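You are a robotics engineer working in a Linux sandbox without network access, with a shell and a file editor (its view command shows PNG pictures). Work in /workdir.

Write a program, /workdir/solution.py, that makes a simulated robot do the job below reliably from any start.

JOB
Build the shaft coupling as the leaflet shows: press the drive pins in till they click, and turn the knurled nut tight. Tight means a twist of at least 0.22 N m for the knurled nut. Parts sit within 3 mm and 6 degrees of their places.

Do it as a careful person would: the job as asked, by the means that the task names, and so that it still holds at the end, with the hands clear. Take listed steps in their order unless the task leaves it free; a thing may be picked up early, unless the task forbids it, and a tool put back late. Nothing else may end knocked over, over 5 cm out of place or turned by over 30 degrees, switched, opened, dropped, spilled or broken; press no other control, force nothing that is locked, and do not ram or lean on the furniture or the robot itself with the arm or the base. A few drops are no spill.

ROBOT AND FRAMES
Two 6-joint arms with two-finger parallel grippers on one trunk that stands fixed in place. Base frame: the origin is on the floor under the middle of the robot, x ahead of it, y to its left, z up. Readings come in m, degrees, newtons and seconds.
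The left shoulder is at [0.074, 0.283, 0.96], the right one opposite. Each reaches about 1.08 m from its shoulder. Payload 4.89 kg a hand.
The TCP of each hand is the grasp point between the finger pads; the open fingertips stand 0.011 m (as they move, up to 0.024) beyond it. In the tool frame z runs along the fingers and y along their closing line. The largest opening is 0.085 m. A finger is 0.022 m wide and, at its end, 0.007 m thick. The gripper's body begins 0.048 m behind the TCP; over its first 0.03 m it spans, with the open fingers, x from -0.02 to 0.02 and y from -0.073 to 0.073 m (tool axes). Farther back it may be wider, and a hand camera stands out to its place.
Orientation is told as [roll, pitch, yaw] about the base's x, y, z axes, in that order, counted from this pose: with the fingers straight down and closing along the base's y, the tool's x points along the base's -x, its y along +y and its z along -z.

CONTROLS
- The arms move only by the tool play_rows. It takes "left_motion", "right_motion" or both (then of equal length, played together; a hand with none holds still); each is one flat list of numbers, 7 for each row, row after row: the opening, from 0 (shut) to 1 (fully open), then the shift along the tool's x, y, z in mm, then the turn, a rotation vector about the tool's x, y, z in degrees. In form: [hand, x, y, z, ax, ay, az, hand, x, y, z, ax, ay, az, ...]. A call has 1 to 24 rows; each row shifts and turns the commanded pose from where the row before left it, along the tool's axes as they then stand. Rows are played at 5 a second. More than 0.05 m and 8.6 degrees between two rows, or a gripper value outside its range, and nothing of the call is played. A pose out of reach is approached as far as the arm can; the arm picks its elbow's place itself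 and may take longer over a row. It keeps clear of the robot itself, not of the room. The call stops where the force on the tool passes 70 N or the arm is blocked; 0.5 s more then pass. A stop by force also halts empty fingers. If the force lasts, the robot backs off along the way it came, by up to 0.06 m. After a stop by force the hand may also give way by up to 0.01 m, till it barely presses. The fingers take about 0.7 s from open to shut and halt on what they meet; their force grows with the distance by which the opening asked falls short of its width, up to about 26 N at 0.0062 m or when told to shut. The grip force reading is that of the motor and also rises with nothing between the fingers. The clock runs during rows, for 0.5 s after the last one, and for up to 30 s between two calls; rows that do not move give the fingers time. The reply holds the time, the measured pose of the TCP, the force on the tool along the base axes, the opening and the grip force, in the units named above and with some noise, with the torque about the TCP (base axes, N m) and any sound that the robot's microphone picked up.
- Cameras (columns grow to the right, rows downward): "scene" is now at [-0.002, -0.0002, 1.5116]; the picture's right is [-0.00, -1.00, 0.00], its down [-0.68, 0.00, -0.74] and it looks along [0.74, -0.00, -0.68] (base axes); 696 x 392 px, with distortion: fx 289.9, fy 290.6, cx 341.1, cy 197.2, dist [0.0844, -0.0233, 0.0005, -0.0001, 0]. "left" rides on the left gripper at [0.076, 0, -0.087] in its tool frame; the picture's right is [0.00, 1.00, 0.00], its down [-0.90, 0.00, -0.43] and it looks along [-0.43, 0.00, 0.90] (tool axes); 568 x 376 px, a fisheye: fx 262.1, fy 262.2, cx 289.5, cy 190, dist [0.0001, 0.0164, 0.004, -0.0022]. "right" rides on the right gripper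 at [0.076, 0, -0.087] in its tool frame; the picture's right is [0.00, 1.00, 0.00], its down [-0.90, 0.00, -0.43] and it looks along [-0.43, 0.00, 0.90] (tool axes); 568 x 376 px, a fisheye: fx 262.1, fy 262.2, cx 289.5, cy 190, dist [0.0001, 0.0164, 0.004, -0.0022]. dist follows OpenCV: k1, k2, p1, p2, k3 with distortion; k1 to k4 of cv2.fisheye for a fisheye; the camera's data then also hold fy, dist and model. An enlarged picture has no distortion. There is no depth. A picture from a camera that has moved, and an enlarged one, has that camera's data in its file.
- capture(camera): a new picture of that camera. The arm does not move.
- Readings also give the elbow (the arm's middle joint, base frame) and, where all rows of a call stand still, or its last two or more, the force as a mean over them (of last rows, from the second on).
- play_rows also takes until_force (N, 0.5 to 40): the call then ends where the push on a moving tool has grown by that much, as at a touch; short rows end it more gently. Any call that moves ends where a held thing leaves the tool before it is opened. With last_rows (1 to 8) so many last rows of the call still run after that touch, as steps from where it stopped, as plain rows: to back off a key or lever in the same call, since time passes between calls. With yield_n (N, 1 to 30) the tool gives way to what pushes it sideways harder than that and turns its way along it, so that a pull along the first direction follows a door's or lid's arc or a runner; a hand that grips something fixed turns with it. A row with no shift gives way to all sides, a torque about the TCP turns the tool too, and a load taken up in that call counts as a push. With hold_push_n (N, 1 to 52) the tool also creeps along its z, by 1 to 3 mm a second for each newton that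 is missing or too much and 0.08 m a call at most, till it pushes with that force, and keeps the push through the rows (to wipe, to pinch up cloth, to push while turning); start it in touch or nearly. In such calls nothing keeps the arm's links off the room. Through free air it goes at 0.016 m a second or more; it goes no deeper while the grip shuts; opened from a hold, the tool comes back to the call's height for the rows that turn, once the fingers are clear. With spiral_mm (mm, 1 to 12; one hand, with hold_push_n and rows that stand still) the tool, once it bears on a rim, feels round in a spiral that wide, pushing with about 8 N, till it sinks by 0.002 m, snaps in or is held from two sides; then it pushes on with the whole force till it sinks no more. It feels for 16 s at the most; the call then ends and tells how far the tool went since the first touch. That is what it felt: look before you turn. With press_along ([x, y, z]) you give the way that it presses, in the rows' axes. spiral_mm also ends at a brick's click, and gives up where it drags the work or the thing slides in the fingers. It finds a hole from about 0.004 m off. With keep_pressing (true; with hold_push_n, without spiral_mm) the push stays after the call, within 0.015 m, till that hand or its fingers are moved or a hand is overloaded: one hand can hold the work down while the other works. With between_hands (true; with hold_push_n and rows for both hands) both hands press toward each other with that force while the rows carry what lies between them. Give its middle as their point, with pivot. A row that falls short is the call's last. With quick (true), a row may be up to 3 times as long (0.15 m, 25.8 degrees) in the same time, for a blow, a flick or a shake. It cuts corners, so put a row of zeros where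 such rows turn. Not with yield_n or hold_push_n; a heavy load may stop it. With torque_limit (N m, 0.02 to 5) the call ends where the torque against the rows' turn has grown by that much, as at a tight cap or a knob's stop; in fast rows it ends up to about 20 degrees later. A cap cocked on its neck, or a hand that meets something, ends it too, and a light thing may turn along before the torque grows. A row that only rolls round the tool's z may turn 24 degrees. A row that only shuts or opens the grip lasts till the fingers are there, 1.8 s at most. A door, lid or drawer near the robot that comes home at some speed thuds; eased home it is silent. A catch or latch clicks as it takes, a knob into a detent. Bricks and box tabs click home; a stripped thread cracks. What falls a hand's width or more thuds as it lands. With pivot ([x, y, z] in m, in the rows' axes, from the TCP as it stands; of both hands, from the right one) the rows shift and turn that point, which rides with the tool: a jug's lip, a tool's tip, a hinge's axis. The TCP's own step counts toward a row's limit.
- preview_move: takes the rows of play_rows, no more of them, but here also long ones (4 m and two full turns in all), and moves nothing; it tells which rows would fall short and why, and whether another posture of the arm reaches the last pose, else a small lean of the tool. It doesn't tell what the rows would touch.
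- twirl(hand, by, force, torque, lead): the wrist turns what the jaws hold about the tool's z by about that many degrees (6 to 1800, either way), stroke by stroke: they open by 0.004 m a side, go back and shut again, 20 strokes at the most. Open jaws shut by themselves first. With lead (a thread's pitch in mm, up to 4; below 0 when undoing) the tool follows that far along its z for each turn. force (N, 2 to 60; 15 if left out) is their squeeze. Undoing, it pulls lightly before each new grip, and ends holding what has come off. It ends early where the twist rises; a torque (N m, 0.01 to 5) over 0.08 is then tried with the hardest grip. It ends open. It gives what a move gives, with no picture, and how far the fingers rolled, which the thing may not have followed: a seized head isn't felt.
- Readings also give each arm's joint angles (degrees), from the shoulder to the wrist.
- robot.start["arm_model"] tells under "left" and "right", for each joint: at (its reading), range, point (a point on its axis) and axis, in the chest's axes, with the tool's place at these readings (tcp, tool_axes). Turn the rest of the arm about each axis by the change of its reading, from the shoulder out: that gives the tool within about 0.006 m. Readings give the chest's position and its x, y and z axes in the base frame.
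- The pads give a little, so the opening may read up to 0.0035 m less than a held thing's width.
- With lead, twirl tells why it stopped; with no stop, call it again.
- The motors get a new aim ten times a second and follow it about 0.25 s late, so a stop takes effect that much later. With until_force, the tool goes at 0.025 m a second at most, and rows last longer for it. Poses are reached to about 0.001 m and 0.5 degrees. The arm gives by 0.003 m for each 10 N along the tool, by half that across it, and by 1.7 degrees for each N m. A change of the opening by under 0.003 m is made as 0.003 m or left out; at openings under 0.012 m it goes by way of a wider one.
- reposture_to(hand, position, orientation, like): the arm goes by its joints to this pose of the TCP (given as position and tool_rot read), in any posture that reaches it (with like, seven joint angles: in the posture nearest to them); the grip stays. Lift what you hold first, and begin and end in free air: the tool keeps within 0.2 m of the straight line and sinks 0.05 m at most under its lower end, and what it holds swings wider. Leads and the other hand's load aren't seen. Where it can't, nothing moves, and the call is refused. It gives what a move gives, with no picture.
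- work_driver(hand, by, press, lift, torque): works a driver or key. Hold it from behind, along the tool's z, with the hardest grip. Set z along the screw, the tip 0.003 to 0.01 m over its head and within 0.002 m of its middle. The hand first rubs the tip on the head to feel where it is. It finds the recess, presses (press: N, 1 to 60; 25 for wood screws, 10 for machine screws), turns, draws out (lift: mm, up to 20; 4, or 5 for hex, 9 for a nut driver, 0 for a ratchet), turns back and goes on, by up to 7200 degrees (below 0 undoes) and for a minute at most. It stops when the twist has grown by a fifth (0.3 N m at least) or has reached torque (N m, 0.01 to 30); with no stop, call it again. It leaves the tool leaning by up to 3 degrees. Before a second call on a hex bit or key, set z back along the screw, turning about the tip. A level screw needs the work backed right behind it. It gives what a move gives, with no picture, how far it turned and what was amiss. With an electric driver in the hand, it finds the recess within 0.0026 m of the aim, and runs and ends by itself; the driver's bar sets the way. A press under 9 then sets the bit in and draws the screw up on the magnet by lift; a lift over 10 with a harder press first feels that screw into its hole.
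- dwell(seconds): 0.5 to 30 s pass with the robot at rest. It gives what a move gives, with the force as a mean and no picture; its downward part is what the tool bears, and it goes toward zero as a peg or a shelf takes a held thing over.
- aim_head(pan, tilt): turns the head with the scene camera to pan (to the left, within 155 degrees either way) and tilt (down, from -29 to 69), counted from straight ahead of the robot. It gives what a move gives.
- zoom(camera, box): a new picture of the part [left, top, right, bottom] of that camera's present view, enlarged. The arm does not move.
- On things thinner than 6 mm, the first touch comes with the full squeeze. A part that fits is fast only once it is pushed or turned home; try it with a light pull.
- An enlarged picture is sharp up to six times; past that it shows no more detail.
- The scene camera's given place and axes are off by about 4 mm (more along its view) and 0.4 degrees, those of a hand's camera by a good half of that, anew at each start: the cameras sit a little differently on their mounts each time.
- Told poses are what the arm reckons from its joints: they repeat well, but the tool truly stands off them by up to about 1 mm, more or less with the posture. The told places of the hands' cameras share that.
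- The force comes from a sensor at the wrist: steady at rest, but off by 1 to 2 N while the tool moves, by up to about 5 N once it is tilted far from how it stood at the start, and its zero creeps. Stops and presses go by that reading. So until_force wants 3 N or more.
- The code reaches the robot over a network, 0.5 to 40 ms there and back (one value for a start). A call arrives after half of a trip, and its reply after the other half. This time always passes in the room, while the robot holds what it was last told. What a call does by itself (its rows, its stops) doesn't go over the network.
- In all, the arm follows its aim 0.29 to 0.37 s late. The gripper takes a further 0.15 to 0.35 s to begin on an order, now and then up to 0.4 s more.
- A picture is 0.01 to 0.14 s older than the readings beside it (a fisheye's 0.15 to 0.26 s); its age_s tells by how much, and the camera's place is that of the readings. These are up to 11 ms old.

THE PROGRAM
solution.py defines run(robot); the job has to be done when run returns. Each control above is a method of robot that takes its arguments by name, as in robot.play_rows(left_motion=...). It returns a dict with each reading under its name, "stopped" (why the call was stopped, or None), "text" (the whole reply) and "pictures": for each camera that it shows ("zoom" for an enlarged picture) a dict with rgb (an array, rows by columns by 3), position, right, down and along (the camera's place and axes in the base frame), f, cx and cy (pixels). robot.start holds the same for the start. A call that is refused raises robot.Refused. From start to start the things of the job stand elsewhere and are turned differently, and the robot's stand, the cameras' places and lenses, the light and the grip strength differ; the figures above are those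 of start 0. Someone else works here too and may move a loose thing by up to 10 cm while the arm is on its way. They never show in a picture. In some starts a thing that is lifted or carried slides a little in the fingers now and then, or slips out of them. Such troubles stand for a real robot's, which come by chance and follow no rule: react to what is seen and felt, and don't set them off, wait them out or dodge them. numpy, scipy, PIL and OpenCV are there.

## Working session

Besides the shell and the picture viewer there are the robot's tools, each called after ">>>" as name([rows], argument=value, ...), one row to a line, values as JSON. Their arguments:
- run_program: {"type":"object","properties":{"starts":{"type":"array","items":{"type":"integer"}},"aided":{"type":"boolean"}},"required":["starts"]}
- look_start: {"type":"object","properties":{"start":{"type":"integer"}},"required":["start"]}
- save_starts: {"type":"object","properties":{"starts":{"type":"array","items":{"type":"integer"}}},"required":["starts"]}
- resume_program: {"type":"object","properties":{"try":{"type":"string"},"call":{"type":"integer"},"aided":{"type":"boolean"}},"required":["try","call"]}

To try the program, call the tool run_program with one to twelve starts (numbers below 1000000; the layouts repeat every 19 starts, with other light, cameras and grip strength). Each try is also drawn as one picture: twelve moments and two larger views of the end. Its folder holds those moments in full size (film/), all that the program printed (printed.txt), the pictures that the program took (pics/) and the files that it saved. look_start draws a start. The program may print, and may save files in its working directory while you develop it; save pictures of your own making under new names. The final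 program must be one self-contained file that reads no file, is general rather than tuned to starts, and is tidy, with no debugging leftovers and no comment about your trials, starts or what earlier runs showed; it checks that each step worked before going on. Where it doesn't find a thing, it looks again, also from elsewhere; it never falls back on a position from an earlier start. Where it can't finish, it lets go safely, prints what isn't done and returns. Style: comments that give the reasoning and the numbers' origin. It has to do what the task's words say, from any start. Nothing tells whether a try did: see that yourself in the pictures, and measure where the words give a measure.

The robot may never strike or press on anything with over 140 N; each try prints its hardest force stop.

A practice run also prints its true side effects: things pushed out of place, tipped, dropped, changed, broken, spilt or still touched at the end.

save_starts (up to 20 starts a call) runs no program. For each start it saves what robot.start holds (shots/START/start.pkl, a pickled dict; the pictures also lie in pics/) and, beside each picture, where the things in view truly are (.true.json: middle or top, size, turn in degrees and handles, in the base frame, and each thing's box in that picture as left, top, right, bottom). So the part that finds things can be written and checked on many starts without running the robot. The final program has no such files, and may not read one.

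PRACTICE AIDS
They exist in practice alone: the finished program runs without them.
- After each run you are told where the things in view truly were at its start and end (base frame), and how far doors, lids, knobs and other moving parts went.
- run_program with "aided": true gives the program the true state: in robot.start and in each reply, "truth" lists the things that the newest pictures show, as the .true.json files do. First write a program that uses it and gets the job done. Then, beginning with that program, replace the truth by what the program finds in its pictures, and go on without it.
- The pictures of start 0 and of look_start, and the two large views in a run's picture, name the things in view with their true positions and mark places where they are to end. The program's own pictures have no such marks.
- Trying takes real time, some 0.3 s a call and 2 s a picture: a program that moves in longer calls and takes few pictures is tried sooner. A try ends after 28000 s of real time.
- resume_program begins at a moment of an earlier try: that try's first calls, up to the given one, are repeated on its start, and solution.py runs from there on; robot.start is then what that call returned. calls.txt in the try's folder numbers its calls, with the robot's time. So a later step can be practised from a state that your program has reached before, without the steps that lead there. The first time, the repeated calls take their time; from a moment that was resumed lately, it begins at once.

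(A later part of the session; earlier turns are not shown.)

>>> run_program(starts=[0], aided=true)

```text
start 0: the program ran to its end; ended at 344 s after 231 calls; force stops 0; side effects: none; picture: runs/010_start0/film.png
truly, at the start (base frame, m): rubber bush middle [0.708, 0.232, 0.751], turned -13.0 degrees; rubber bush middle [0.882, 0.471, 0.751], turned 100.0 degrees; rubber bush middle [0.793, 0.24, 0.751], turned -136.0 degrees; rubber bush middle [0.905, 0.402, 0.751], turned -100.0 degrees; rubber bush middle [0.684, 0.124, 0.751], turned -50.0 degrees; rubber bush middle [0.926, 0.176, 0.751], turned -110.0 degrees; spacer ring middle [0.695, -0.272, 0.745], turned 81.0 degrees; hub flange middle [0.827, -0.13, 0.758], turned 56.0 degrees; collared bush middle [0.912, -0.392, 0.759], turned 72.0 degrees; thick washer middle [0.823, -0.253, 0.744], turned -12.0 degrees; drive pin middle [0.748, 0.258, 0.76], turned 146.0 degrees; drive pin middle [1.0, 0.255, 0.76], turned 68.0 degrees; drive pin middle [0.982, -0.002, 0.76], turned -76.0 degrees; drive pin middle [0.782, 0.191, 0.76], turned -46.0 degrees; drive pin middle [0.976, 0.175, 0.76], turned 54.0 degrees; drive pin middle [0.675, 0.361, 0.76], turned -145.0 degrees
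truly, at the end (base frame, m): rubber bush middle [0.708, 0.232, 0.751], turned -13.0 degrees; rubber bush middle [0.882, 0.471, 0.751], turned 100.0 degrees; rubber bush middle [0.793, 0.24, 0.751], turned -136.0 degrees; rubber bush middle [0.905, 0.402, 0.751], turned -100.0 degrees; rubber bush middle [0.684, 0.124, 0.751], turned -50.0 degrees; rubber bush middle [0.926, 0.176, 0.751], turned -110.0 degrees; spacer ring middle [0.695, -0.272, 0.745], turned 81.0 degrees; hub flange middle [0.827, -0.13, 0.758], turned 56.0 degrees; collared bush middle [0.912, -0.392, 0.759], turned 72.0 degrees; thick washer middle [0.823, -0.253, 0.744], turned -12.0 degrees; drive pin middle [0.767, -0.001, 0.752], turned -139.0 degrees; drive pin middle [0.753, -0.017, 0.752], turned 64.0 degrees; drive pin middle [0.833, -0.001, 0.77], turned -70.0 degrees; drive pin middle [0.794, 0.076, 0.782], turned -57.0 degrees; drive pin middle [0.789, 0.06, 0.771], turned 43.0 degrees; drive pin middle [0.817, 0.025, 0.769], turned -160.0 degrees
 the commanded pose now lies on the row's line, as far along as the tool got left 6.9 short 0.0 miss [-0.3 -0.6] [-0.6  0.2 -3.2] 
[123 204s] LOST
[134 212s] around {'drive pin': 4, 'rubber bush': 6, 'spacer ring': 1, 'hub flange': 1, 'collared bush': 1, 'thick washer': 1, 'knurled nut': 1} strange []
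[134 212s] == plan drive pin left tilt 0 cost 0.9 [0.672 0.36  0.76 ] to 5 [0.868 0.072 0.75 ]
[137 220s] sight drive pin 0.65 [0.6753 0.3606 0.7599] [3.4 1.  0. ] [0. 0. 1.] ('err', array([ 0.3, -0.4, -0.1]))
[145 233s] gripped 0.0121 25.8 [-0.2 -0.3 -1. ] [0.3 0.5 0.1]
[147 239s]    * play_rows None ['heard: snap'] []
[148 239s] held 0.57 [ 0.61 -0.2  -2.28] [-0.1  1.5  0. ]
[148 239s] coupling 0.63 [-0.02 -0.04 -0.01] [ 0.    0.   -0.02]
[149 240s] LOST
[160 249s] around {'drive pin': 3, 'rubber bush': 6, 'spacer ring': 1, 'hub flange': 1, 'collared bush': 1, 'thick washer': 1, 'knurled nut': 1} strange []
[160 249s] == plan drive pin right tilt -60 cost 8.7 [ 0.756 -0.013  0.751] to 5 [0.868 0.072 0.75 ]
[164 261s] sight drive pin 0.62 [ 0.7555 -0.0116  0.7517] [-0.1  1.4  0.2] [ 0.82 -0.57 -0.09] ('err', array([-1.5, -0.6, -0.3]))
[174 268s] around {'drive pin': 3, 'rubber bush': 6, 'spacer ring': 1, 'hub flange': 1, 'collared bush': 1, 'thick washer': 1, 'knurled nut': 1} strange []
[174 268s] == plan drive pin left tilt 0 cost 0.9 [0.746 0.257 0.76 ] to 5 [0.868 0.072 0.75 ]
[177 276s] sight drive pin 0.68 [0.7483 0.258  0.76  ] [2.3 0.7 0.1] [0. 0. 1.] ('err', array([ 0.3,  0. , -0. ]))
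[186 289s] gripped 0.0115 26.3 [-0.3  0.1 -0.4] [-0.1  0.6 -0.1]
[189 294s] held 0.61 [ 0.82 -0.11 -2.16] [ 0.1  1.9 -0. ]
[189 294s] coupling 0.62 [ 0.25 -0.05  0.21] [ 0.    0.   -0.03]
[190 295s] LOST
[201 304s] around {'drive pin': 2, 'rubber bush': 6, 'spacer ring': 1, 'hub flange': 1, 'collared bush': 1, 'thick washer': 1, 'knurled nut': 1} strange []
[201 304s] == plan drive pin left tilt 0 cost 0.9 [0.78 0.19 0.76] to 5 [0.868 0.072 0.751]
[204 312s] sight drive pin 0.68 [0.7821 0.1905 0.76  ] [1.7 0.2 0.1] [0. 0. 1.] ('err', array([ 0.1, -0.5,  0. ]))
[215 328s] gripped 0.0121 25.4 [-0.4  0.3 -0.1] [0.2 0.3 0.6]
[218 332s] held 0.43 [ 1.31 -0.39 -0.39] [-0.6  6.5  0. ]
[218 332s] coupling 0.65 [-0.55 -1.37  0.15] [0.   0.   0.43]
[220 334s] LOST
[231 344s] around {'drive pin': 2, 'rubber bush': 6, 'spacer ring': 1, 'hub flange': 1, 'collared bush': 1, 'thick washer': 1, 'knurled nut': 1} strange []
Not done: no drive pin is to be seen where a hand can take it
```

```bash
cd /workdir && head -60 runs/010_start0/printed.txt | cut -c1-420; ls runs/010_start0 | head -50
```

```text
[14 18s] coupling 0.82 [-9.35 -3.35 -1.38] [0.   0.   0.08]
[16 22s] coupling 0.67 [ 3.99 -0.68  0.36] [ 0.    0.   -0.03]
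[18 26s] coupling 0.66 [-0.29  4.18  0.13] [ 0.    0.   -0.06]
[22 34s] touch stopped in row 14 (left hand): the force on the tool changed by as much as was asked; the commanded pose now lies on the row's line, as far along as the tool got 0.7623948354098113 [-0.4  0.3  1. ] 0.0
[24 38s] calibrated left [ 0.9  -1.18 -2.31  0.1   0.02 -0.01 -2.41 -1.08 -0.01  0.06  0.02  0.06 -0.22  0.04 -0.1   0.04 -0.07  0.03  0.15] [0.8301 0.05   0.7624] rms 0.39808813571287593
[29 52s] coupling 0.75 [ 1.17 -2.79 -2.03] [ 0.    0.   -0.09]
[31 56s] coupling 0.77 [0.22 3.67 0.66] [0.   0.   0.01]
[33 61s] coupling 0.78 [-3.28 -0.29 -0.4 ] [0.  0.  0.1]
[37 69s] touch stopped in row 13 (right hand): the force on the tool changed by as much as was asked; the commanded pose now lies on the row's line, as far along as the tool got 0.7619137753528555 [-0.7 -0.1  0.7] 0.0
[39 72s] calibrated right [-1.14 -1.04 -2.04  0.1   0.17 -0.06  0.59 -2.06 -0.    0.    0.01 -0.09 -0.12 -0.08  0.09  0.02  0.07 -0.    0.07] [0.8298 0.0492 0.7619] rms 0.4384982620324978
[39 72s] scene {'drive pin': 6, 'rubber bush': 6, 'spacer ring': 1, 'hub flange': 1, 'collared bush': 1, 'thick washer': 1, 'knurled nut': 1} strange []
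[39 72s] == plan drive pin right tilt 30 cost 3.0 [ 0.982 -0.002  0.76 ] to 6 [0.868 0.071 0.75 ]
[42 79s] sight drive pin 0.65 [ 0.9822 -0.0023  0.7599] [ 0.1 -0.6 -0. ] [0. 0. 1.] ('err', array([ 0.2, -0.3, -0.1]))
[53 95s] gripped 0.0121 25.8 [-0.7 -0.1 -0.4] [0.  1.2 1.2]
[56 100s] held 0.63 [ 0.17  0.9  -0.09] [ 0.1 -0.3 -0.1]
[56 100s] coupling 0.75 [ 0.17  0.26 -0.3 ] [0.   0.   0.01]
[61 107s] lowered stopped in row 7 (right hand): the force on the tool changed by as much as was asked; the commanded pose now lies on the row's line, as far along as the tool got left 7.1 short 0.0 miss [-0.2  0.1] [ 1.   1.9 -2.4] 
[62 109s]    * play_rows None ['heard: snap'] []
[62 109s] pressed 22 -7.3 [-5.7 -0.9 21.9] heard: snap
[67 114s] coupling 0.72 [-0.1   0.09  0.03] [0.   0.   0.04]
[67 114s] inspect 0.72 [ 0.01 -0.03  0.03]
[67 114s] == plan drive pin left tilt 20 cost 2.6 [1.    0.256 0.76 ] to 5 [0.868 0.072 0.75 ]
[73 130s] sight drive pin 0.62 [1.0007 0.2542 0.7601] [ 0.4 -1.5  0.2] [0. 0. 1.] ('err', array([ 0.7, -0.8,  0.1]))
[84 146s] gripped 0.0121 25.9 [ 0.9 -0.2  0.2] [-1.6  0.8  0.4]
[87 152s] held 0.68 [ 0.79 -0.48 -1.33] [ 0.  -0.3 -0. ]
[87 152s] coupling 0.65 [0.46 0.27 0.86] [ 0.    0.   -0.09]
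[92 159s] lowered stopped in row 6 (left hand): the force on the tool changed by as much as was asked; the commanded pose now lies on the row's line, as far along as the tool got left 6.8 short 0.0 miss [-0.4  0. ] [-1.1 -0.2 -3. ] 
[92 159s] LOST
[103 168s] around {'drive pin': 4, 'rubber bush': 6, 'spacer ring': 1, 'hub flange': 1, 'collared bush': 1, 'thick washer': 1, 'knurled nut': 1} strange []
[103 168s] == plan drive pin left tilt 10 cost 1.8 [0.976 0.175 0.76 ] to 5 [0.868 0.072 0.75 ]
[107 178s] sight drive pin 0.58 [0.9771 0.1741 0.76  ] [ 0.8 -0.5  0.1] [0. 0. 1.] ('err', array([ 1.1, -0.9,  0. ]))
[115 190s] gripped 0.0121 25.8 [-0.2  0.4  0.2] [-0.8  0.8  0. ]
[118 197s] held 0.75 [-0.09 -0.46 -0.49] [ 0.3  0.5 -0.1]
[118 197s] coupling 0.54 [-0.07  0.17 -0.15] [ 0.    0.   -0.01]
[123 204s] lowered stopped in row 7 (left hand): the force on the tool changed by as much as was asked; the commanded pose now lies on the row's line, as far along as the tool got left 6.9 short 0.0 miss [-0.3 -0.6] [-0.6  0.2 -3.2] 
[123 204s] LOST
[134 212s] around {'drive pin': 4, 'rubber bush': 6, 'spacer ring': 1, 'hub flange': 1, 'collared bush': 1, 'thick washer': 1, 'knurled nut': 1} strange []
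[134 212s] == plan drive pin left tilt 0 cost 0.9 [0.672 0.36  0.76 ] to 5 [0.868 0.072 0.75 ]
[137 220s] sight drive pin 0.65 [0.6753 0.3606 0.7599] [3.4 1.  0. ] [0. 0. 1.] ('err', array([ 0.3, -0.4, -0.1]))
[145 233s] gripped 0.0121 25.8 [-0.2 -0.3 -1. ] [0.3 0.5 0.1]
[147 239s]    * play_rows None ['heard: snap'] []
[148 239s] held 0.57 [ 0.61 -0.2  -2.28] [-0.1  1.5  0. ]
[148 239s] coupling 0.63 [-0.02 -0.04 -0.01] [ 0.    0.   -0.02]
[149 240s] LOST
[160 249s] around {'drive pin': 3, 'rubber bush': 6, 'spacer ring': 1, 'hub flange': 1, 'collared bush': 1, 'thick washer': 1, 'knurled nut': 1} strange []
[160 249s] == plan drive pin right tilt -60 cost 8.7 [ 0.756 -0.013  0.751] to 5 [0.868 0.072 0.75 ]
[164 261s] sight drive pin 0.62 [ 0.7555 -0.0116  0.7517] [-0.1  1.4  0.2] [ 0.82 -0.57 -0.09] ('err', array([-1.5, -0.6, -0.3]))
[174 268s] around {'drive pin': 3, 'rubber bush': 6, 'spacer ring': 1, 'hub flange': 1, 'collared bush': 1, 'thick washer': 1, 'knurled nut': 1} strange []
[174 268s] == plan drive pin left tilt 0 cost 0.9 [0.746 0.257 0.76 ] to 5 [0.868 0.072 0.75 ]
[177 276s] sight drive pin 0.68 [0.7483 0.258  0.76  ] [2.3 0.7 0.1] [0. 0. 1.] ('err', array([ 0.3,  0. , -0. ]))
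[186 289s] gripped 0.0115 26.3 [-0.3  0.1 -0.4] [-0.1  0.6 -0.1]
[189 294s] held 0.61 [ 0.82 -0.11 -2.16] [ 0.1  1.9 -0. ]
[189 294s] coupling 0.62 [ 0.25 -0.05  0.21] [ 0.    0.   -0.03]
[190 295s] LOST
[201 304s] around {'drive pin': 2, 'rubber bush': 6, 'spacer ring': 1, 'hub flange': 1, 'collared bush': 1, 'thick washer': 1, 'knurled nut': 1} strange []
[201 304s] == plan drive pin left tilt 0 cost 0.9 [0.78 0.19 0.76] to 5 [0.868 0.072 0.751]
[204 312s] sight drive pin 0.68 [0.7821 0.1905 0.76  ] [1.7 0.2 0.1] [0. 0. 1.] ('err', array([ 0.1, -0.5,  0. ]))
[215 328s] gripped 0.0121 25.4 [-0.4  0.3 -0.1] [0.2 0.3 0.6]
[218 332s] held 0.43 [ 1.31 -0.39 -0.39] [-0.6  6.5  0. ]
[218 332s] coupling 0.65 [-0.55 -1.37  0.15] [0.   0.   0.43]
calls.txt
film
film.png
pics
printed.txt
s0039_scene.pkl
s0042_sight.pkl
s0056_over.pkl
s0067_inspect.pkl
s0073_sight.pkl
s0087_over.pkl
s0103_around.pkl
s0107_sight.pkl
s0118_over.pkl
s0134_around.pkl
s0137_sight.pkl
s0148_over.pkl
s0160_around.pkl
s0164_sight.pkl
s0174_around.pkl
s0177_sight.pkl
s0189_over.pkl
s0201_around.pkl
s0204_sight.pkl
s0218_over.pkl
s0231_around.pkl
solution.py
v0039_scene.jpg
v0042_sight.jpg
v0056_over.jpg
v0067_inspect.jpg
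v0073_sight.jpg
v0087_over.jpg
v0103_around.jpg
v0107_sight.jpg
v0118_over.jpg
v0134_around.jpg
v0137_sight.jpg
v0148_over.jpg
v0160_around.jpg
v0164_sight.jpg
v0174_around.jpg
v0177_sight.jpg
v0189_over.jpg
v0201_around.jpg
v0204_sight.jpg
v0218_over.jpg
v0231_around.jpg
```

```bash
cd /workdir && ls -la && ls src dev runs && wc -l src/*.py dev/*.py
```

```text
total 152
drwxr-xr-x 10 agent agent  4096 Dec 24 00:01 .
drwxr-xr-x 22 root  root   4096 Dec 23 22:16 ..
drwxr-xr-x  2 agent agent  4096 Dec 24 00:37 __pycache__
-rwxr-xr-x  1 agent agent   195 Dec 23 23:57 build.sh
drwxr-xr-x  2 agent agent  4096 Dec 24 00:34 dev
-rw-r--r--  1 agent agent  4504 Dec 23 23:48 fit0.py
-rw-r--r--  1 agent agent   927 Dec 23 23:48 geo.py
-rw-r--r--  1 agent agent  4575 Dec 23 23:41 lib0.py
-rw-r--r--  1 agent agent   642 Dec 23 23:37 mont.py
drwxr-xr-x  2 agent agent  4096 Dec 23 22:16 pics
drwxr-xr-x 19 agent agent  4096 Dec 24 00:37 runs
drwxr-xr-x 27 agent agent  4096 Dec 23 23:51 shots
-rw-r--r--  1 agent agent 78232 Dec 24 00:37 solution.py
drwxr-xr-x  2 agent agent  4096 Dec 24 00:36 src
drwxr-xr-x  3 agent agent  4096 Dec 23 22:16 start0
drwxr-xr-x  2 agent agent  4096 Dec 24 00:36 tmp
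dev:
collect.py
debug.py
load.py
show_survey.py
t_edge.py
t_kin.py
t_label.py
t_plan.py
t_reg.py
t_survey.py

runs:
002_start0
003_start0
004_start0
005_start0
006_start0
008_start0
009_start1
009_start10
009_start12
009_start13
009_start15
009_start17
009_start18
009_start3
009_start5
009_start6
010_start0

src:
a_geometry.py
b_vision.py
c_bench.py
d_robot.py
e_planner.py
f_job.py
  371 src/a_geometry.py
  197 src/b_vision.py
  225 src/c_bench.py
  123 src/d_robot.py
  194 src/e_planner.py
  397 src/f_job.py
   30 dev/collect.py
   33 dev/debug.py
    4 dev/load.py
   10 dev/show_survey.py
   22 dev/t_edge.py
    6 dev/t_kin.py
   22 dev/t_label.py
   42 dev/t_plan.py
    9 dev/t_reg.py
   38 dev/t_survey.py
 1723 total
```

```bash
cd /workdir && cat src/a_geometry.py src/b_vision.py
```

```text
import itertools
from collections import namedtuple

import cv2
import numpy as np
from scipy.optimize import least_squares
from scipy.spatial.transform import Rotation

MM = 1e-3
X, Y, Z = np.eye(3)
HANDS = ("left", "right")
FINGERS_DOWN = np.diag([-1.0, 1.0, -1.0])  # the tool's axes at roll = pitch = yaw = 0


class Unfinished(Exception):
    """The job cannot go on; the text says why."""


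# ---------------------------------------------------------------- poses


def unit(v):
    return v / np.maximum(np.linalg.norm(v, axis=-1, keepdims=True), 1e-12)


def heading(degrees):
    return np.array([np.cos(np.radians(degrees)), np.sin(np.radians(degrees)), 0.0])


def azimuth(v):
    return np.degrees(np.arctan2(v[1], v[0]))


def wrap(degrees, period=360.0):
    return (degrees + period / 2) % period - period / 2


def rot(vector):
    """Rotation matrix of a rotation vector in degrees."""
    return cv2.Rodrigues(np.radians(np.asarray(vector, float)))[0]


def rotvec(R):
    return Rotation.from_matrix(R).as_rotvec(degrees=True)


def swing(a, b):
    """The shortest rotation from direction a to direction b."""
    axis = np.cross(a, b)
    return rot(unit(axis) * np.degrees(np.arctan2(np.linalg.norm(axis), a @ b)))


def pose(p=(0, 0, 0), R=np.eye(3)):
    T = np.eye(4)
    T[:3, :3], T[:3, 3] = R, p
    return T


def inverse(T):
    return pose(-T[:3, :3].T @ T[:3, 3], T[:3, :3].T)


def apply(T, points):
    return points @ T[:3, :3].T + T[:3, 3]


def shifted(T, by):
    return pose(T[:3, 3] + by, T[:3, :3])


def turned(T, R, about):
    return pose(about + R @ (T[:3, 3] - about), R @ T[:3, :3])


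def gap(a, b):
    """Level distance between two points."""
    return float(np.hypot(a[0] - b[0], a[1] - b[1]))


# ---------------------------------------------------------------- solids


class Box:
    def __init__(self, T, half):
        self.T, self.half = T, np.asarray(half, float)
        self.middle, self.radius = T[:3, 3], float(np.linalg.norm(self.half))

    @classmethod
    def between(cls, low, high):
        low, high = np.array(low) * MM, np.array(high) * MM
        return cls(pose((low + high) / 2), np.abs(high - low) / 2)

    def moved(self, T):
        return Box(T @ self.T, self.half)

    def distance(self, points):
        d = np.abs((points - self.middle) @ self.T[:3, :3]) - self.half
        return np.linalg.norm(np.maximum(d, 0), axis=-1) + np.minimum(d.max(-1), 0)

    def hides(self, points, eye):
        start = (points - self.middle) @ self.T[:3, :3]
        way = (eye - points) @ self.T[:3, :3] + 1e-12
        a, b = (-self.half - start) / way, (self.half - start) / way
        enter, leave = np.minimum(a, b).max(1), np.maximum(a, b).min(1)
        return (enter < leave) & (leave > 0) & (enter < 1)

    def hulls(self, grow=0.0):
        return [apply(self.T, np.array(list(itertools.product((-1, 1), repeat=3))) * (self.half + grow))]

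    def skin(self, spacing):
        grid = np.stack(np.meshgrid(*[np.linspace(-h, h, int(2 * h / spacing) + 2) for h in self.half]), -1)
        grid = grid.reshape(-1, 3)
        return apply(self.T, grid[(np.abs(grid) > self.half - 1e-9).any(1)])


def circle(radius, z, n, x=0.0, y=0.0):
    """Points on a level circle, and its tangents there."""
    a = np.linspace(0, 2 * np.pi, n, endpoint=False)
    return (np.c_[x + radius * np.cos(a), y + radius * np.sin(a), np.full(n, z)],
            np.c_[-np.sin(a), np.cos(a), np.zeros(n)])


HOLE_CIRCLE = 44 * MM  # radius on which the base's and the hub's six holes lie


class Shape:
    """A turned part. Each profile lists (height, radius) in mm from the foot up: the outside,
    the bore, and the mouths of the six holes."""

    def __init__(self, outer, bore=(), holes=()):
        self.outer, self.bore, self.holes = (np.reshape(p, (-1, 2)) * MM for p in (outer, bore, holes))
        self.foot, self.top = self.outer[0, 0], self.outer[-1, 0]
        self.radius = self.outer[:, 1].max()
        self.walls = [(z0, z1, r0) for (z0, r0), (z1, r1) in zip(self.outer, self.outer[1:]) if r0 == r1]
        # For distances the part is a stack of drums that take in the chamfers at their ends.
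        self.drums = [(max(self.foot, z0 - c0), min(self.top, z1 + c1), r) for z0, z1, r in self.walls
                      for c0, c1 in [(self._chamfer(z0, r, -1), self._chamfer(z1, r, 1))]]
        # Every corner of a profile is a circular edge between two faces.
        lines = [(np.zeros(3), self.outer, 1), (np.zeros(3), self.bore, -1)]
        lines += [(HOLE_CIRCLE * heading(60 * k), self.holes, -1) for k in range(6)]
        edges = []
        for centre, profile, way in lines:
            steps = unit(np.diff(profile, axis=0))
            faces = [(-1, 0) if profile is not self.holes else (0, way), *(way * np.c_[-steps[:, 1], steps[:, 0]]), (1, 0)]
            for k, (z, r) in enumerate(profile):
                outward, tangents = circle(1, 0, int(np.clip(r / (0.18 * MM), 28, 100)))
                edges.append((centre + r * outward + z * Z, tangents,
                              np.stack([up * Z + out * outward for up, out in faces[k:k + 2]], 1)))
        self.points, self.tangents, self.faces = (np.concatenate(e) for e in zip(*edges))
        self.skin = np.vstack([circle(r, z, int(8 + r / MM))[0] for z0, z1, r in self.drums
                               for z in np.linspace(z0, z1, int((z1 - z0) / (8 * MM)) + 2)])

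    def _chamfer(self, z, r, way):
        k = int(np.flatnonzero((self.outer[:, 0] == z) & (self.outer[:, 1] == r))[0]) + way
        return abs(self.outer[k, 0] - z) if 0 <= k < len(self.outer) else 0.0

    def contains(self, points):
        """Which points lie in the material, by more than a hair."""
        hair = 0.04 * MM
        r, z = np.hypot(points[..., 0], points[..., 1]), points[..., 2]
        heights = self.outer[:, 0] + 1e-9 * np.arange(len(self.outer))
        limit = np.minimum(*(np.interp(z + d, heights, self.outer[:, 1], 0, 0) for d in (-hair, hair)))
        inside = r < limit - hair
        if len(self.bore):
            inside &= r > np.interp(z, *self.bore.T) + hair
        if len(self.holes):
            a = np.radians(wrap(np.degrees(np.arctan2(points[..., 1], points[..., 0])), 60))
            inside &= np.hypot(r * np.cos(a) - HOLE_CIRCLE, r * np.sin(a)) > np.interp(z, *self.holes.T) + hair
        return inside

    def edges(self, eye):
        """Points and tangents of all circular edges and of the walls' outlines as seen from eye,
        and which of them are contours: there the surface turns out of sight."""
        points, tangents = [self.points], [self.tangents]
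        for z0, z1, r in self.walls:
            if np.hypot(*eye[:2]) > r:
                # Seen nearly end on, a wall's outline is short in the picture and counts for little.
                z = np.linspace(z0, z1, 2 + int((z1 - z0) / MM * np.hypot(*unit(eye)[:2])))
                for side in (-1, 1):
                    a = azimuth(eye) + side * np.degrees(np.arccos(r / np.hypot(*eye[:2])))
                    points.append(r * heading(a) + z[:, None] * Z)
                    tangents.append(np.tile(Z, (len(z), 1)))
        contour = np.ones(sum(map(len, points)), bool)
        contour[:len(self.points)] = (self.faces * (eye - self.points)[:, None]).sum(2).prod(1) < 0
        return np.vstack(points), np.vstack(tangents), contour


def ring(radius, height, chamfer, bore, lead):
    return Shape([(0, radius - chamfer), (chamfer, radius), (height - chamfer, radius), (height, radius - chamfer)],
                 [(0, bore + lead), (lead, bore), (height - lead, bore), (height, bore + lead)])


# The parts' profiles, measured in enlarged pictures of the hand cameras. The base's heights
# count from the face of its flange.
SHAPES = {
    "base": Shape([(-18, 61), (-17, 62), (-1, 62), (0, 61), (0, 10), (50, 10), (52, 8), (52, 6), (71.5, 6),
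                   (72.5, 5), (75, 5)], holes=[(-0.8, 5.3), (0, 6.1)]),
    "drive pin": Shape([(0, 4), (1, 5), (12, 5), (12, 7.6), (12.4, 8), (15.6, 8), (16, 7.6), (16, 6), (38, 6),
                        (40, 4)]),
    "rubber bush": ring(11, 22, 1.5, 6.3, 1),
    "spacer ring": ring(19, 10, 0.6, 10.3, 1),
    "hub flange": Shape([(0, 61.4), (0.6, 62), (11.4, 62), (12, 61.4), (12, 25), (13, 24), (35, 24), (36, 23)],
                        [(0, 15.8), (1.5, 14.3), (35.2, 14.3), (36, 15.1)], [(11.4, 11.5), (12, 12.1)]),
    "collared bush": Shape([(0, 13), (1, 14), (30, 14), (30, 19.4), (30.6, 20), (37.4, 20), (38, 19.4)],
                           [(0, 11.5), (1.2, 10.3), (37.4, 10.3), (38, 10.9)]),
    "thick washer": ring(18, 9, 0.6, 6.4, 1),
    "knurled nut": ring(16.7, 16, 1.1, 6.2, 0.6),
}


class Part:
    """A turned part at a pose whose z runs from its foot to its top."""

    def __init__(self, kind, T):
        self.kind, self.shape, self.T = kind, SHAPES[kind], T
        self.radius = float(np.hypot(self.shape.radius, (self.shape.top - self.shape.foot) / 2))

    @property
    def foot(self):
        return self.T[:3, 3]

    @property
    def axis(self):
        return self.T[:3, 2]

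    @property
    def middle(self):
        return self.foot + self.axis * (self.shape.foot + self.shape.top) / 2

    def moved(self, T):
        return Part(self.kind, T @ self.T)

    def skin(self):
        return apply(self.T, self.shape.skin)

    def lowest(self):
        return self.foot[2] + min(z * self.axis[2] - r * np.hypot(*self.axis[:2]) for z, r in self.shape.outer)

    def hulls(self, grow=0.0):
        return [apply(self.T, np.vstack([circle(r + grow, z, 24)[0] for z in (z0 - grow, z1 + grow)]))
                for z0, z1, r in self.shape.drums]

    def distance(self, points):
        local = (points - self.foot) @ self.T[:3, :3]
        r, z = np.hypot(local[..., 0], local[..., 1]), local[..., 2]
        best = np.inf
        for z0, z1, radius in self.shape.drums:
            a, b = r - radius, np.maximum(z0 - z, z - z1)
            best = np.minimum(best, np.hypot(np.maximum(a, 0), np.maximum(b, 0)) + np.minimum(np.maximum(a, b), 0))
        return best

    def hides(self, points, eye):
        """Walks each line of sight through the part's bounding sphere, finely at first."""
        way = unit(eye - points)
        along = ((self.middle - points) * way).sum(1)
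        reach2 = self.radius ** 2 - ((self.middle - points) ** 2).sum(1) + along ** 2
        reach = np.sqrt(np.maximum(reach2, 0))
        near = (reach2 > 0) & (along + reach > 0)
        t0, t1 = np.maximum(along - reach, 0)[near, None], (along + reach)[near, None]
        t = t0 + (t1 - t0) * np.linspace(0.03, 1, 36) ** 2
        walk = points[near, None] + way[near, None] * t[..., None]
        hidden = np.zeros(len(points), bool)
        hidden[near] = self.shape.contains((walk - self.foot) @ self.T[:3, :3]).any(1)
        return hidden


def distances(points, things, most):
    """The least distance from the points to each of the things, up to most."""
    low, high = points.min(0), points.max(0)
    return [min(most, thing.distance(points).min())
            if np.linalg.norm(thing.middle - np.clip(thing.middle, low, high)) < thing.radius + most else most
            for thing in things]


def clearance(points, things, most=0.05):
    return min([most, *distances(points, things, most)])


# ---------------------------------------------------------------- the hand


def tip_reach(opening):
    """How far the fingertips stand beyond the TCP: they swing on links of 57.5 mm, which gives
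    the 11 mm (open) to 24 mm that the manual names."""
    return np.sqrt(0.0575 ** 2 - (opening / 2 - 0.0057) ** 2) - 0.033


def hand_boxes(opening):
    """The gripper in its tool frame (mm; from the manual, and from side views of the hand)."""
    w, tip = opening / 2 / MM, tip_reach(opening) / MM

    def link(y0, z0, y1, z1, half_width):
        R = rot(X * -np.degrees(np.arctan2(y1 - y0, z1 - z0)))
        return Box(pose(np.array([0, y0 + y1, z0 + z1]) / 2 * MM, R),
                   np.array([half_width, 6, np.hypot(y1 - y0, z1 - z0) / 2]) * MM)

    finger = [Box.between((-11, w, tip - 37.5), (11, w + 7, tip)),  # pad
              Box.between((-7.5, w + 7, tip - 40), (7.5, w + 13.5, tip - 6)),  # its backing
              Box.between((-13.5, w + 1, tip - 57), (13.5, w + 31, tip - 39)),  # knuckle
              link(13, -82, w + 6, tip - 52, 19.5), link(61, -84, w + 25, tip - 51, 13.5)]
    body = [Box.between((-18, -25, -70), (18, 25, -48)), Box.between((-18, -62, -100), (18, 62, -66)),
            Box.between((-52, -16, -120), (-30, 16, -82)),  # plug housing
            Box(pose(np.array([82, 0, -98]) * MM, rot(Y * -25.5)), np.array([17, 17, 17]) * MM),  # camera
            Box.between((35, -6, -120), (72, 6, -98))]  # its bracket
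    return finger + [box.moved(pose(R=rot(Z * 180))) for box in finger] + body


class HandModel:
    """Point clouds of the gripper's surface, kept by opening to the millimetre."""

    clouds = {}

    @classmethod
    def points(cls, opening):
        key = round(opening / MM)
        if key not in cls.clouds:
            boxes = hand_boxes(key * MM)
            fine = [box.skin(6 * MM) for k, box in enumerate(boxes) if k in (0, 1, 5, 6)]
            coarse = [box.skin(13 * MM) for k, box in enumerate(boxes) if k not in (0, 1, 5, 6)]
            barrel = [circle(38 * MM, z * MM, 16)[0] for z in range(-98, -243, -16)]
            cls.clouds[key] = np.vstack(fine), np.vstack(coarse + barrel)
        return cls.clouds[key]


class Kinematics:
    """Closed-form joints of one arm, in the posture in which the arms stand: elbow up, wrist
    behind the hand. The lengths come from the robot's own arm model."""

    def __init__(self, start, hand):
        model = start["arm_model"][hand]
        point, axis = np.array(model["point"]), np.array(model["axis"])
        self.root = point[0] + start["chest position"]
        self.side = -np.sign(axis[0][2])  # the two arms mirror each other
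        self.limits = np.array(model["range"])[[0, 1, 3, 4, 5, 6]]
        across = axis[1]
        self.upper = np.linalg.norm(np.cross(point[3] - point[1], across))
        self.fore = np.linalg.norm(np.cross(point[4] - point[3], across))
        self.offset = (point[5] - point[0]) @ across
        self.elbow_offset = (point[4] - point[0]) @ across
        self.wrist = abs((point[6] - point[5]) @ axis[5])
        self.hand = abs((np.array(model["tcp"]) - point[5]) @ axis[6])

    def solve(self, T, margin=1.0):
        """(joint angles, centres of the wrist's and forearm's housings), or None. With margin 1
        the elbow stays bent by 16 degrees and every joint 8 degrees off its stops."""
        z = T[:3, 2]
        wrist = T[:3, 3] - self.hand * z
        d = wrist - self.root
        if np.hypot(d[0], d[1]) < 0.25:
            return None
        plane = azimuth(d) - np.degrees(np.arcsin(self.offset / np.hypot(d[0], d[1])))
        out, across = heading(plane), heading(plane + 90)
        if abs(z @ across) > 0.9:  # too near the wrist's singular posture
            return None
        link = unit(np.cross(z, across))
        r, h = (d - self.wrist * link) @ out, (d - self.wrist * link)[2]
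        cos_elbow = (r * r + h * h - self.upper ** 2 - self.fore ** 2) / (2 * self.upper * self.fore)
        if cos_elbow > np.cos(np.radians(16 * margin)):
            return None
        elbow = np.arccos(max(cos_elbow, -1))
        shoulder = np.arctan2(r, h) - np.arctan2(self.fore * np.sin(elbow), self.upper + self.fore * cos_elbow)
        q = np.degrees([-self.side * np.radians(plane), shoulder, elbow,
                        shoulder + elbow + np.arctan2(link[2], link @ out),
                        np.pi / 2 + self.side * np.arcsin(z @ across),
                        self.side * np.arctan2(np.cross(link, T[:3, 0]) @ z, -link @ T[:3, 0])])
        if (q < self.limits[:, 0] + 8 * margin).any() or (q > self.limits[:, 1] - 8 * margin).any():
            return None
        first = wrist - self.wrist * link
        beside = first + (self.elbow_offset - self.offset) * across
        bend = self.root + self.elbow_offset * across + self.upper * (np.sin(shoulder) * out + np.cos(shoulder) * Z)
        return q, np.vstack([wrist, first, (first + beside) / 2, np.linspace(beside, bend, 5)])


# ---------------------------------------------------------------- pictures


def sample(image, pixels):
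    """Bilinear look-up of an image at pixels (..., 2)."""
    flat = np.ascontiguousarray(pixels.reshape(-1, pixels.shape[-2], 2), np.float32)
    return cv2.remap(image, flat, None, cv2.INTER_LINEAR).reshape(pixels.shape[:-1] + image.shape[2:])


def stitch(overview, tiles, f):
    """Lays enlarged pictures of a camera at rest into its overview, at focal length f. Each was
    exposed by itself, so each is brought to the overview's brightness."""
    centre = np.array([overview["cx"], overview["cy"]]) * f / overview["f"]
    size = tuple(int(n * f / overview["f"]) for n in overview["rgb"].shape[1::-1])

    def spread(picture):
        scale = f / picture["f"]
        M = np.c_[scale * np.eye(2), centre - scale * np.array([picture["cx"], picture["cy"]])]
        return cv2.warpAffine(np.float32(picture["rgb"]), M, size, borderValue=(np.nan,) * 3)

    rgb = whole = np.nan_to_num(spread(overview))
    for tile in map(spread, tiles):
        gain = np.nanmedian(((whole + 1) / (tile + 1))[::5, ::5], axis=(0, 1))
        rgb = np.where(np.isnan(tile), rgb, tile * gain)
    return dict(overview, rgb=rgb, f=f, cx=centre[0], cy=centre[1])


def gradient_tensor(image):
    """(xx, xy, yy) of the gradient over all channels, and the level of the grain: most of a picture
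    is plain, so its median gradient is grain."""
    gx, gy = cv2.Sobel(image, -1, 1, 0) / 8, cv2.Sobel(image, -1, 0, 1) / 8
    xx, xy, yy = (gx * gx).sum(2), (gx * gy).sum(2), (gy * gy).sum(2)
    return np.dstack([xx, xy, yy]), 4 * float(np.median(xx + yy)) + 1.5


def morph(mask, operation, pixels):
    size = 2 * int(round(pixels / 2)) + 1
    return cv2.morphologyEx(mask.astype(np.uint8), operation, np.ones((size, size), np.uint8)) > 0


def largest_patch(mask):
    """The pixels (column, row) of the largest connected patch of a mask."""
    count, labels, stats, _ = cv2.connectedComponentsWithStats(mask.astype(np.uint8))
    if count < 2:
        return np.zeros((0, 2), int)
    return np.argwhere(labels == 1 + stats[1:, cv2.CC_STAT_AREA].argmax())[:, ::-1]


def hull(points):
    return cv2.convexHull(np.ascontiguousarray(points[:, :2], np.float32))[:, 0]


class View:
    """An enlarged (hence undistorted) picture, with its camera and its edge maps."""

    def __init__(self, picture, mount=np.eye(4), hiders=()):
        self.rgb = np.asarray(picture["rgb"], np.float32)
        self.f, self.centre = picture["f"], np.array([picture["cx"], picture["cy"]])
        axes = np.array([picture["right"], picture["down"], picture["along"]]).T
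        self.told = pose(picture["position"], Rotation.from_matrix(axes).as_matrix())
        self.set_mount(mount)
        self.hiders = list(hiders)
        smooth = cv2.GaussianBlur(self.rgb, (0, 0), 1.0)
        self.tensor, self.grain = gradient_tensor(smooth)
        # For finding things, a wider blur is taken off, which drops the soft shadows, and hue is
        # stressed: polished steel differs from the bench in hue more surely than in brightness.
        steps = (smooth - 0.6 * cv2.GaussianBlur(self.rgb, (0, 0), 4.0)) @ np.float32(3.5 * np.eye(3) - 2.5 / 3)
        tensor, grain = gradient_tensor(steps)
        xx, xy, yy = np.moveaxis(tensor, -1, 0)
        # Edges well above the grain count alike: (cos, sin) of twice their normal's angle.
        self.lines = np.dstack([xx - yy, 2 * xy]) / (xx + yy + grain + 10)[..., None]
        self.soft_lines = cv2.GaussianBlur(self.lines, (0, 0), 1.0)

    def set_mount(self, mount):
        """mount: the camera's true pose within its told one."""
        self.T = self.told @ mount
        self.eye = self.T[:3, 3]

    def project(self, points):
        local = (points - self.eye) @ self.T[:3, :3]
        return local[..., :2] / np.maximum(local[..., 2:], 1e-3) * self.f + self.centre

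    def on_plane(self, pixels, height):
        way = (np.asarray(pixels, float) - self.centre) / self.f @ self.T[:3, :2].T + self.T[:3, 2]
        return self.eye + way * (height - self.eye[2]) / np.minimum(way[..., 2:], -1e-3)

    def pixel_size(self, point):
        return float((point - self.eye) @ self.T[:3, 2]) / self.f

    def shows(self, points, hiders=(), border=4):
        pixels = self.project(points)
        seen = ((pixels > border) & (pixels < np.array(self.rgb.shape[1::-1]) - 1 - border)).all(1)
        for thing in [*self.hiders, *hiders]:
            seen[seen] = ~thing.hides(points[seen], self.eye)
        return seen

    def cover(self, things, grow=0.0):
        """The mask of what the things, grown by so much, cover in the picture."""
        mask = np.zeros(self.rgb.shape[:2], np.uint8)
        for thing in things:
            for points in thing.hulls(grow):
                cv2.fillConvexPoly(mask, np.int32(hull(np.clip(self.project(points), -2e4, 2e4)).round()), 1)
        return mask > 0

    def outline(self, parts, hiders=(), stride=1):
        """The visible edge points of the parts, the edges' normals in the picture, and weights:
        a contour always shows, a crease only where its faces are lit differently."""
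        edges = []
        for part in parts:
            points, tangents, contour = part.shape.edges(apply(inverse(part.T), self.eye))
            edges.append((apply(part.T, points), tangents @ part.T[:3, :3].T, np.where(contour, 1, 0.2)))
        points, tangents, weights = (np.concatenate(e)[::stride] for e in zip(*edges))
        seen = self.shows(points, [*hiders, *parts])
        points, tangents = points[seen], tangents[seen]
        along = unit(self.project(points + 0.01 * MM * tangents) - self.project(points))
        return points, np.c_[-along[:, 1], along[:, 0]], weights[seen]

    @staticmethod
    def agreement(pixels, normals, weights, lines):
        """Mean agreement, -1 to 1, of the picture's edges with the expected ones."""
        doubled = np.c_[normals[:, 0] ** 2 - normals[:, 1] ** 2, 2 * normals[:, 0] * normals[:, 1]]
        return (sample(lines, pixels) * np.float32(doubled * weights[:, None])).sum((-2, -1)) / weights.sum()

    def score(self, parts, hiders=()):
        points, normals, weights = self.outline(parts, hiders)
        return float(self.agreement(self.project(points), normals, weights, self.lines)) if len(points) > 20 else 0.0

    def search(self, parts, span, hiders=(), ways=(X, Y), tint=None):
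        """(score, shift): the shift along two ways, within span, that best lays the parts' edges on
        the picture's, and, given a map of their hue (0 to 1), the parts on that hue."""
        points, normals, weights = self.outline(parts, hiders, 1 + sum(len(p.shape.points) for p in parts) // 400)
        if len(points) < 15:
            return -1.0, np.zeros(3)
        pixels, grids = self.project(points), []
        rates = [(self.project(points + way * MM) - pixels) / MM for way in ways]
        for rate in rates:
            n = int(span * np.linalg.norm(rate, axis=1).mean() / 2) + 1  # steps of two pixels
            grids.append(np.linspace(-span, span, 2 * min(n, 45) + 1))
        shifts = np.stack(np.meshgrid(*grids), -1).reshape(-1, 2)
        moved = np.float32(pixels) + np.tensordot(np.float32(shifts), np.float32(rates), 1)
        scores = self.agreement(moved, normals, weights, self.soft_lines)
        if tint is not None:
            scores += 0.5 * sample(tint, 0.7 * moved + 0.3 * moved.mean(1, keepdims=True)).mean(1)
        return float(scores.max()), shifts[scores.argmax()] @ np.array(ways)

    def match(self, points, normals, reach):
        """For each edge point the nearest strong edge along its normal: (found, pixels)."""
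        steps = np.arange(-reach, reach + 0.1, 0.5)
        pixels = self.project(points)
        xx, xy, yy = np.moveaxis(sample(self.tensor, pixels[:, None] + normals[:, None] * steps[:, None]), -1, 0)
        nx, ny = normals[:, :1], normals[:, 1:]
        power = xx * nx * nx + 2 * xy * nx * ny + yy * ny * ny
        strength = np.sqrt(np.maximum(power, 0))
        a, b, c = strength[:, :-2], strength[:, 1:-1], strength[:, 2:]
        peak = (b > a) & (b >= c) & (power > np.maximum(self.grain, 0.7 * (xx + yy)))[:, 1:-1]
        k = np.argmax(peak * np.sqrt(b) * np.exp(-(steps[1:-1] / reach) ** 2), 1)
        a, b, c, found = (v[np.arange(len(k)), k] for v in (a, b, c, peak))
        offset = steps[k + 1] + 0.25 * (a - c) / np.minimum(a - 2 * b + c, -1e-6)
        return found, pixels + normals * offset[:, None]

    def refine(self, parts, slack, hiders=(), frame=np.eye(3), about=None):
        """The rigid motion that fits the parts' edges to the picture. slack: how far the parts may
        be off along (mm) and about (degrees) the frame's axes; 0 locks that freedom."""
        slack, total = np.asarray(slack, float), np.eye(4)
        free = np.flatnonzero(slack)
        about = parts[0].middle if about is None else about

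        def motion(x):
            full = np.zeros(6)
            full[free] = x
            return shifted(turned(np.eye(4), rot(frame @ full[3:]), about), frame @ full[:3] * MM)

        x = np.zeros(len(free))
        for reach in (4, 3, 2, 2):
            points, normals, _ = self.outline([part.moved(total) for part in parts], hiders)
            if len(points) < 20:
                break
            found, pixels = self.match(points, normals, reach)
            rest, pixels, normals = apply(inverse(total), points[found]), pixels[found], normals[found]
            x = robust_fit(lambda v: ((self.project(apply(motion(v), rest)) - pixels) * normals).sum(1),
                           x, slack[free], reach / 4)
            total = motion(x)
        return total


def robust_fit(errors, x, slack, spread):
    """Gauss-Newton with Cauchy weights on errors(x), in pixels; slack holds x near 0. Neighbouring
    edge points err together, so they are weighed as if good to 2 pixels each."""
    for _ in range(6):
        e = errors(x)
        J = np.transpose([(errors(x + 0.01 * d) - e) / 0.01 for d in np.eye(len(x))])
        weight = 0.25 / (1 + (e / spread) ** 2)
        x = x - np.linalg.solve(J.T @ (J * weight[:, None]) + np.diag(slack ** -2.0),
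                                J.T @ (weight * e) + x / slack ** 2)
    return x
```

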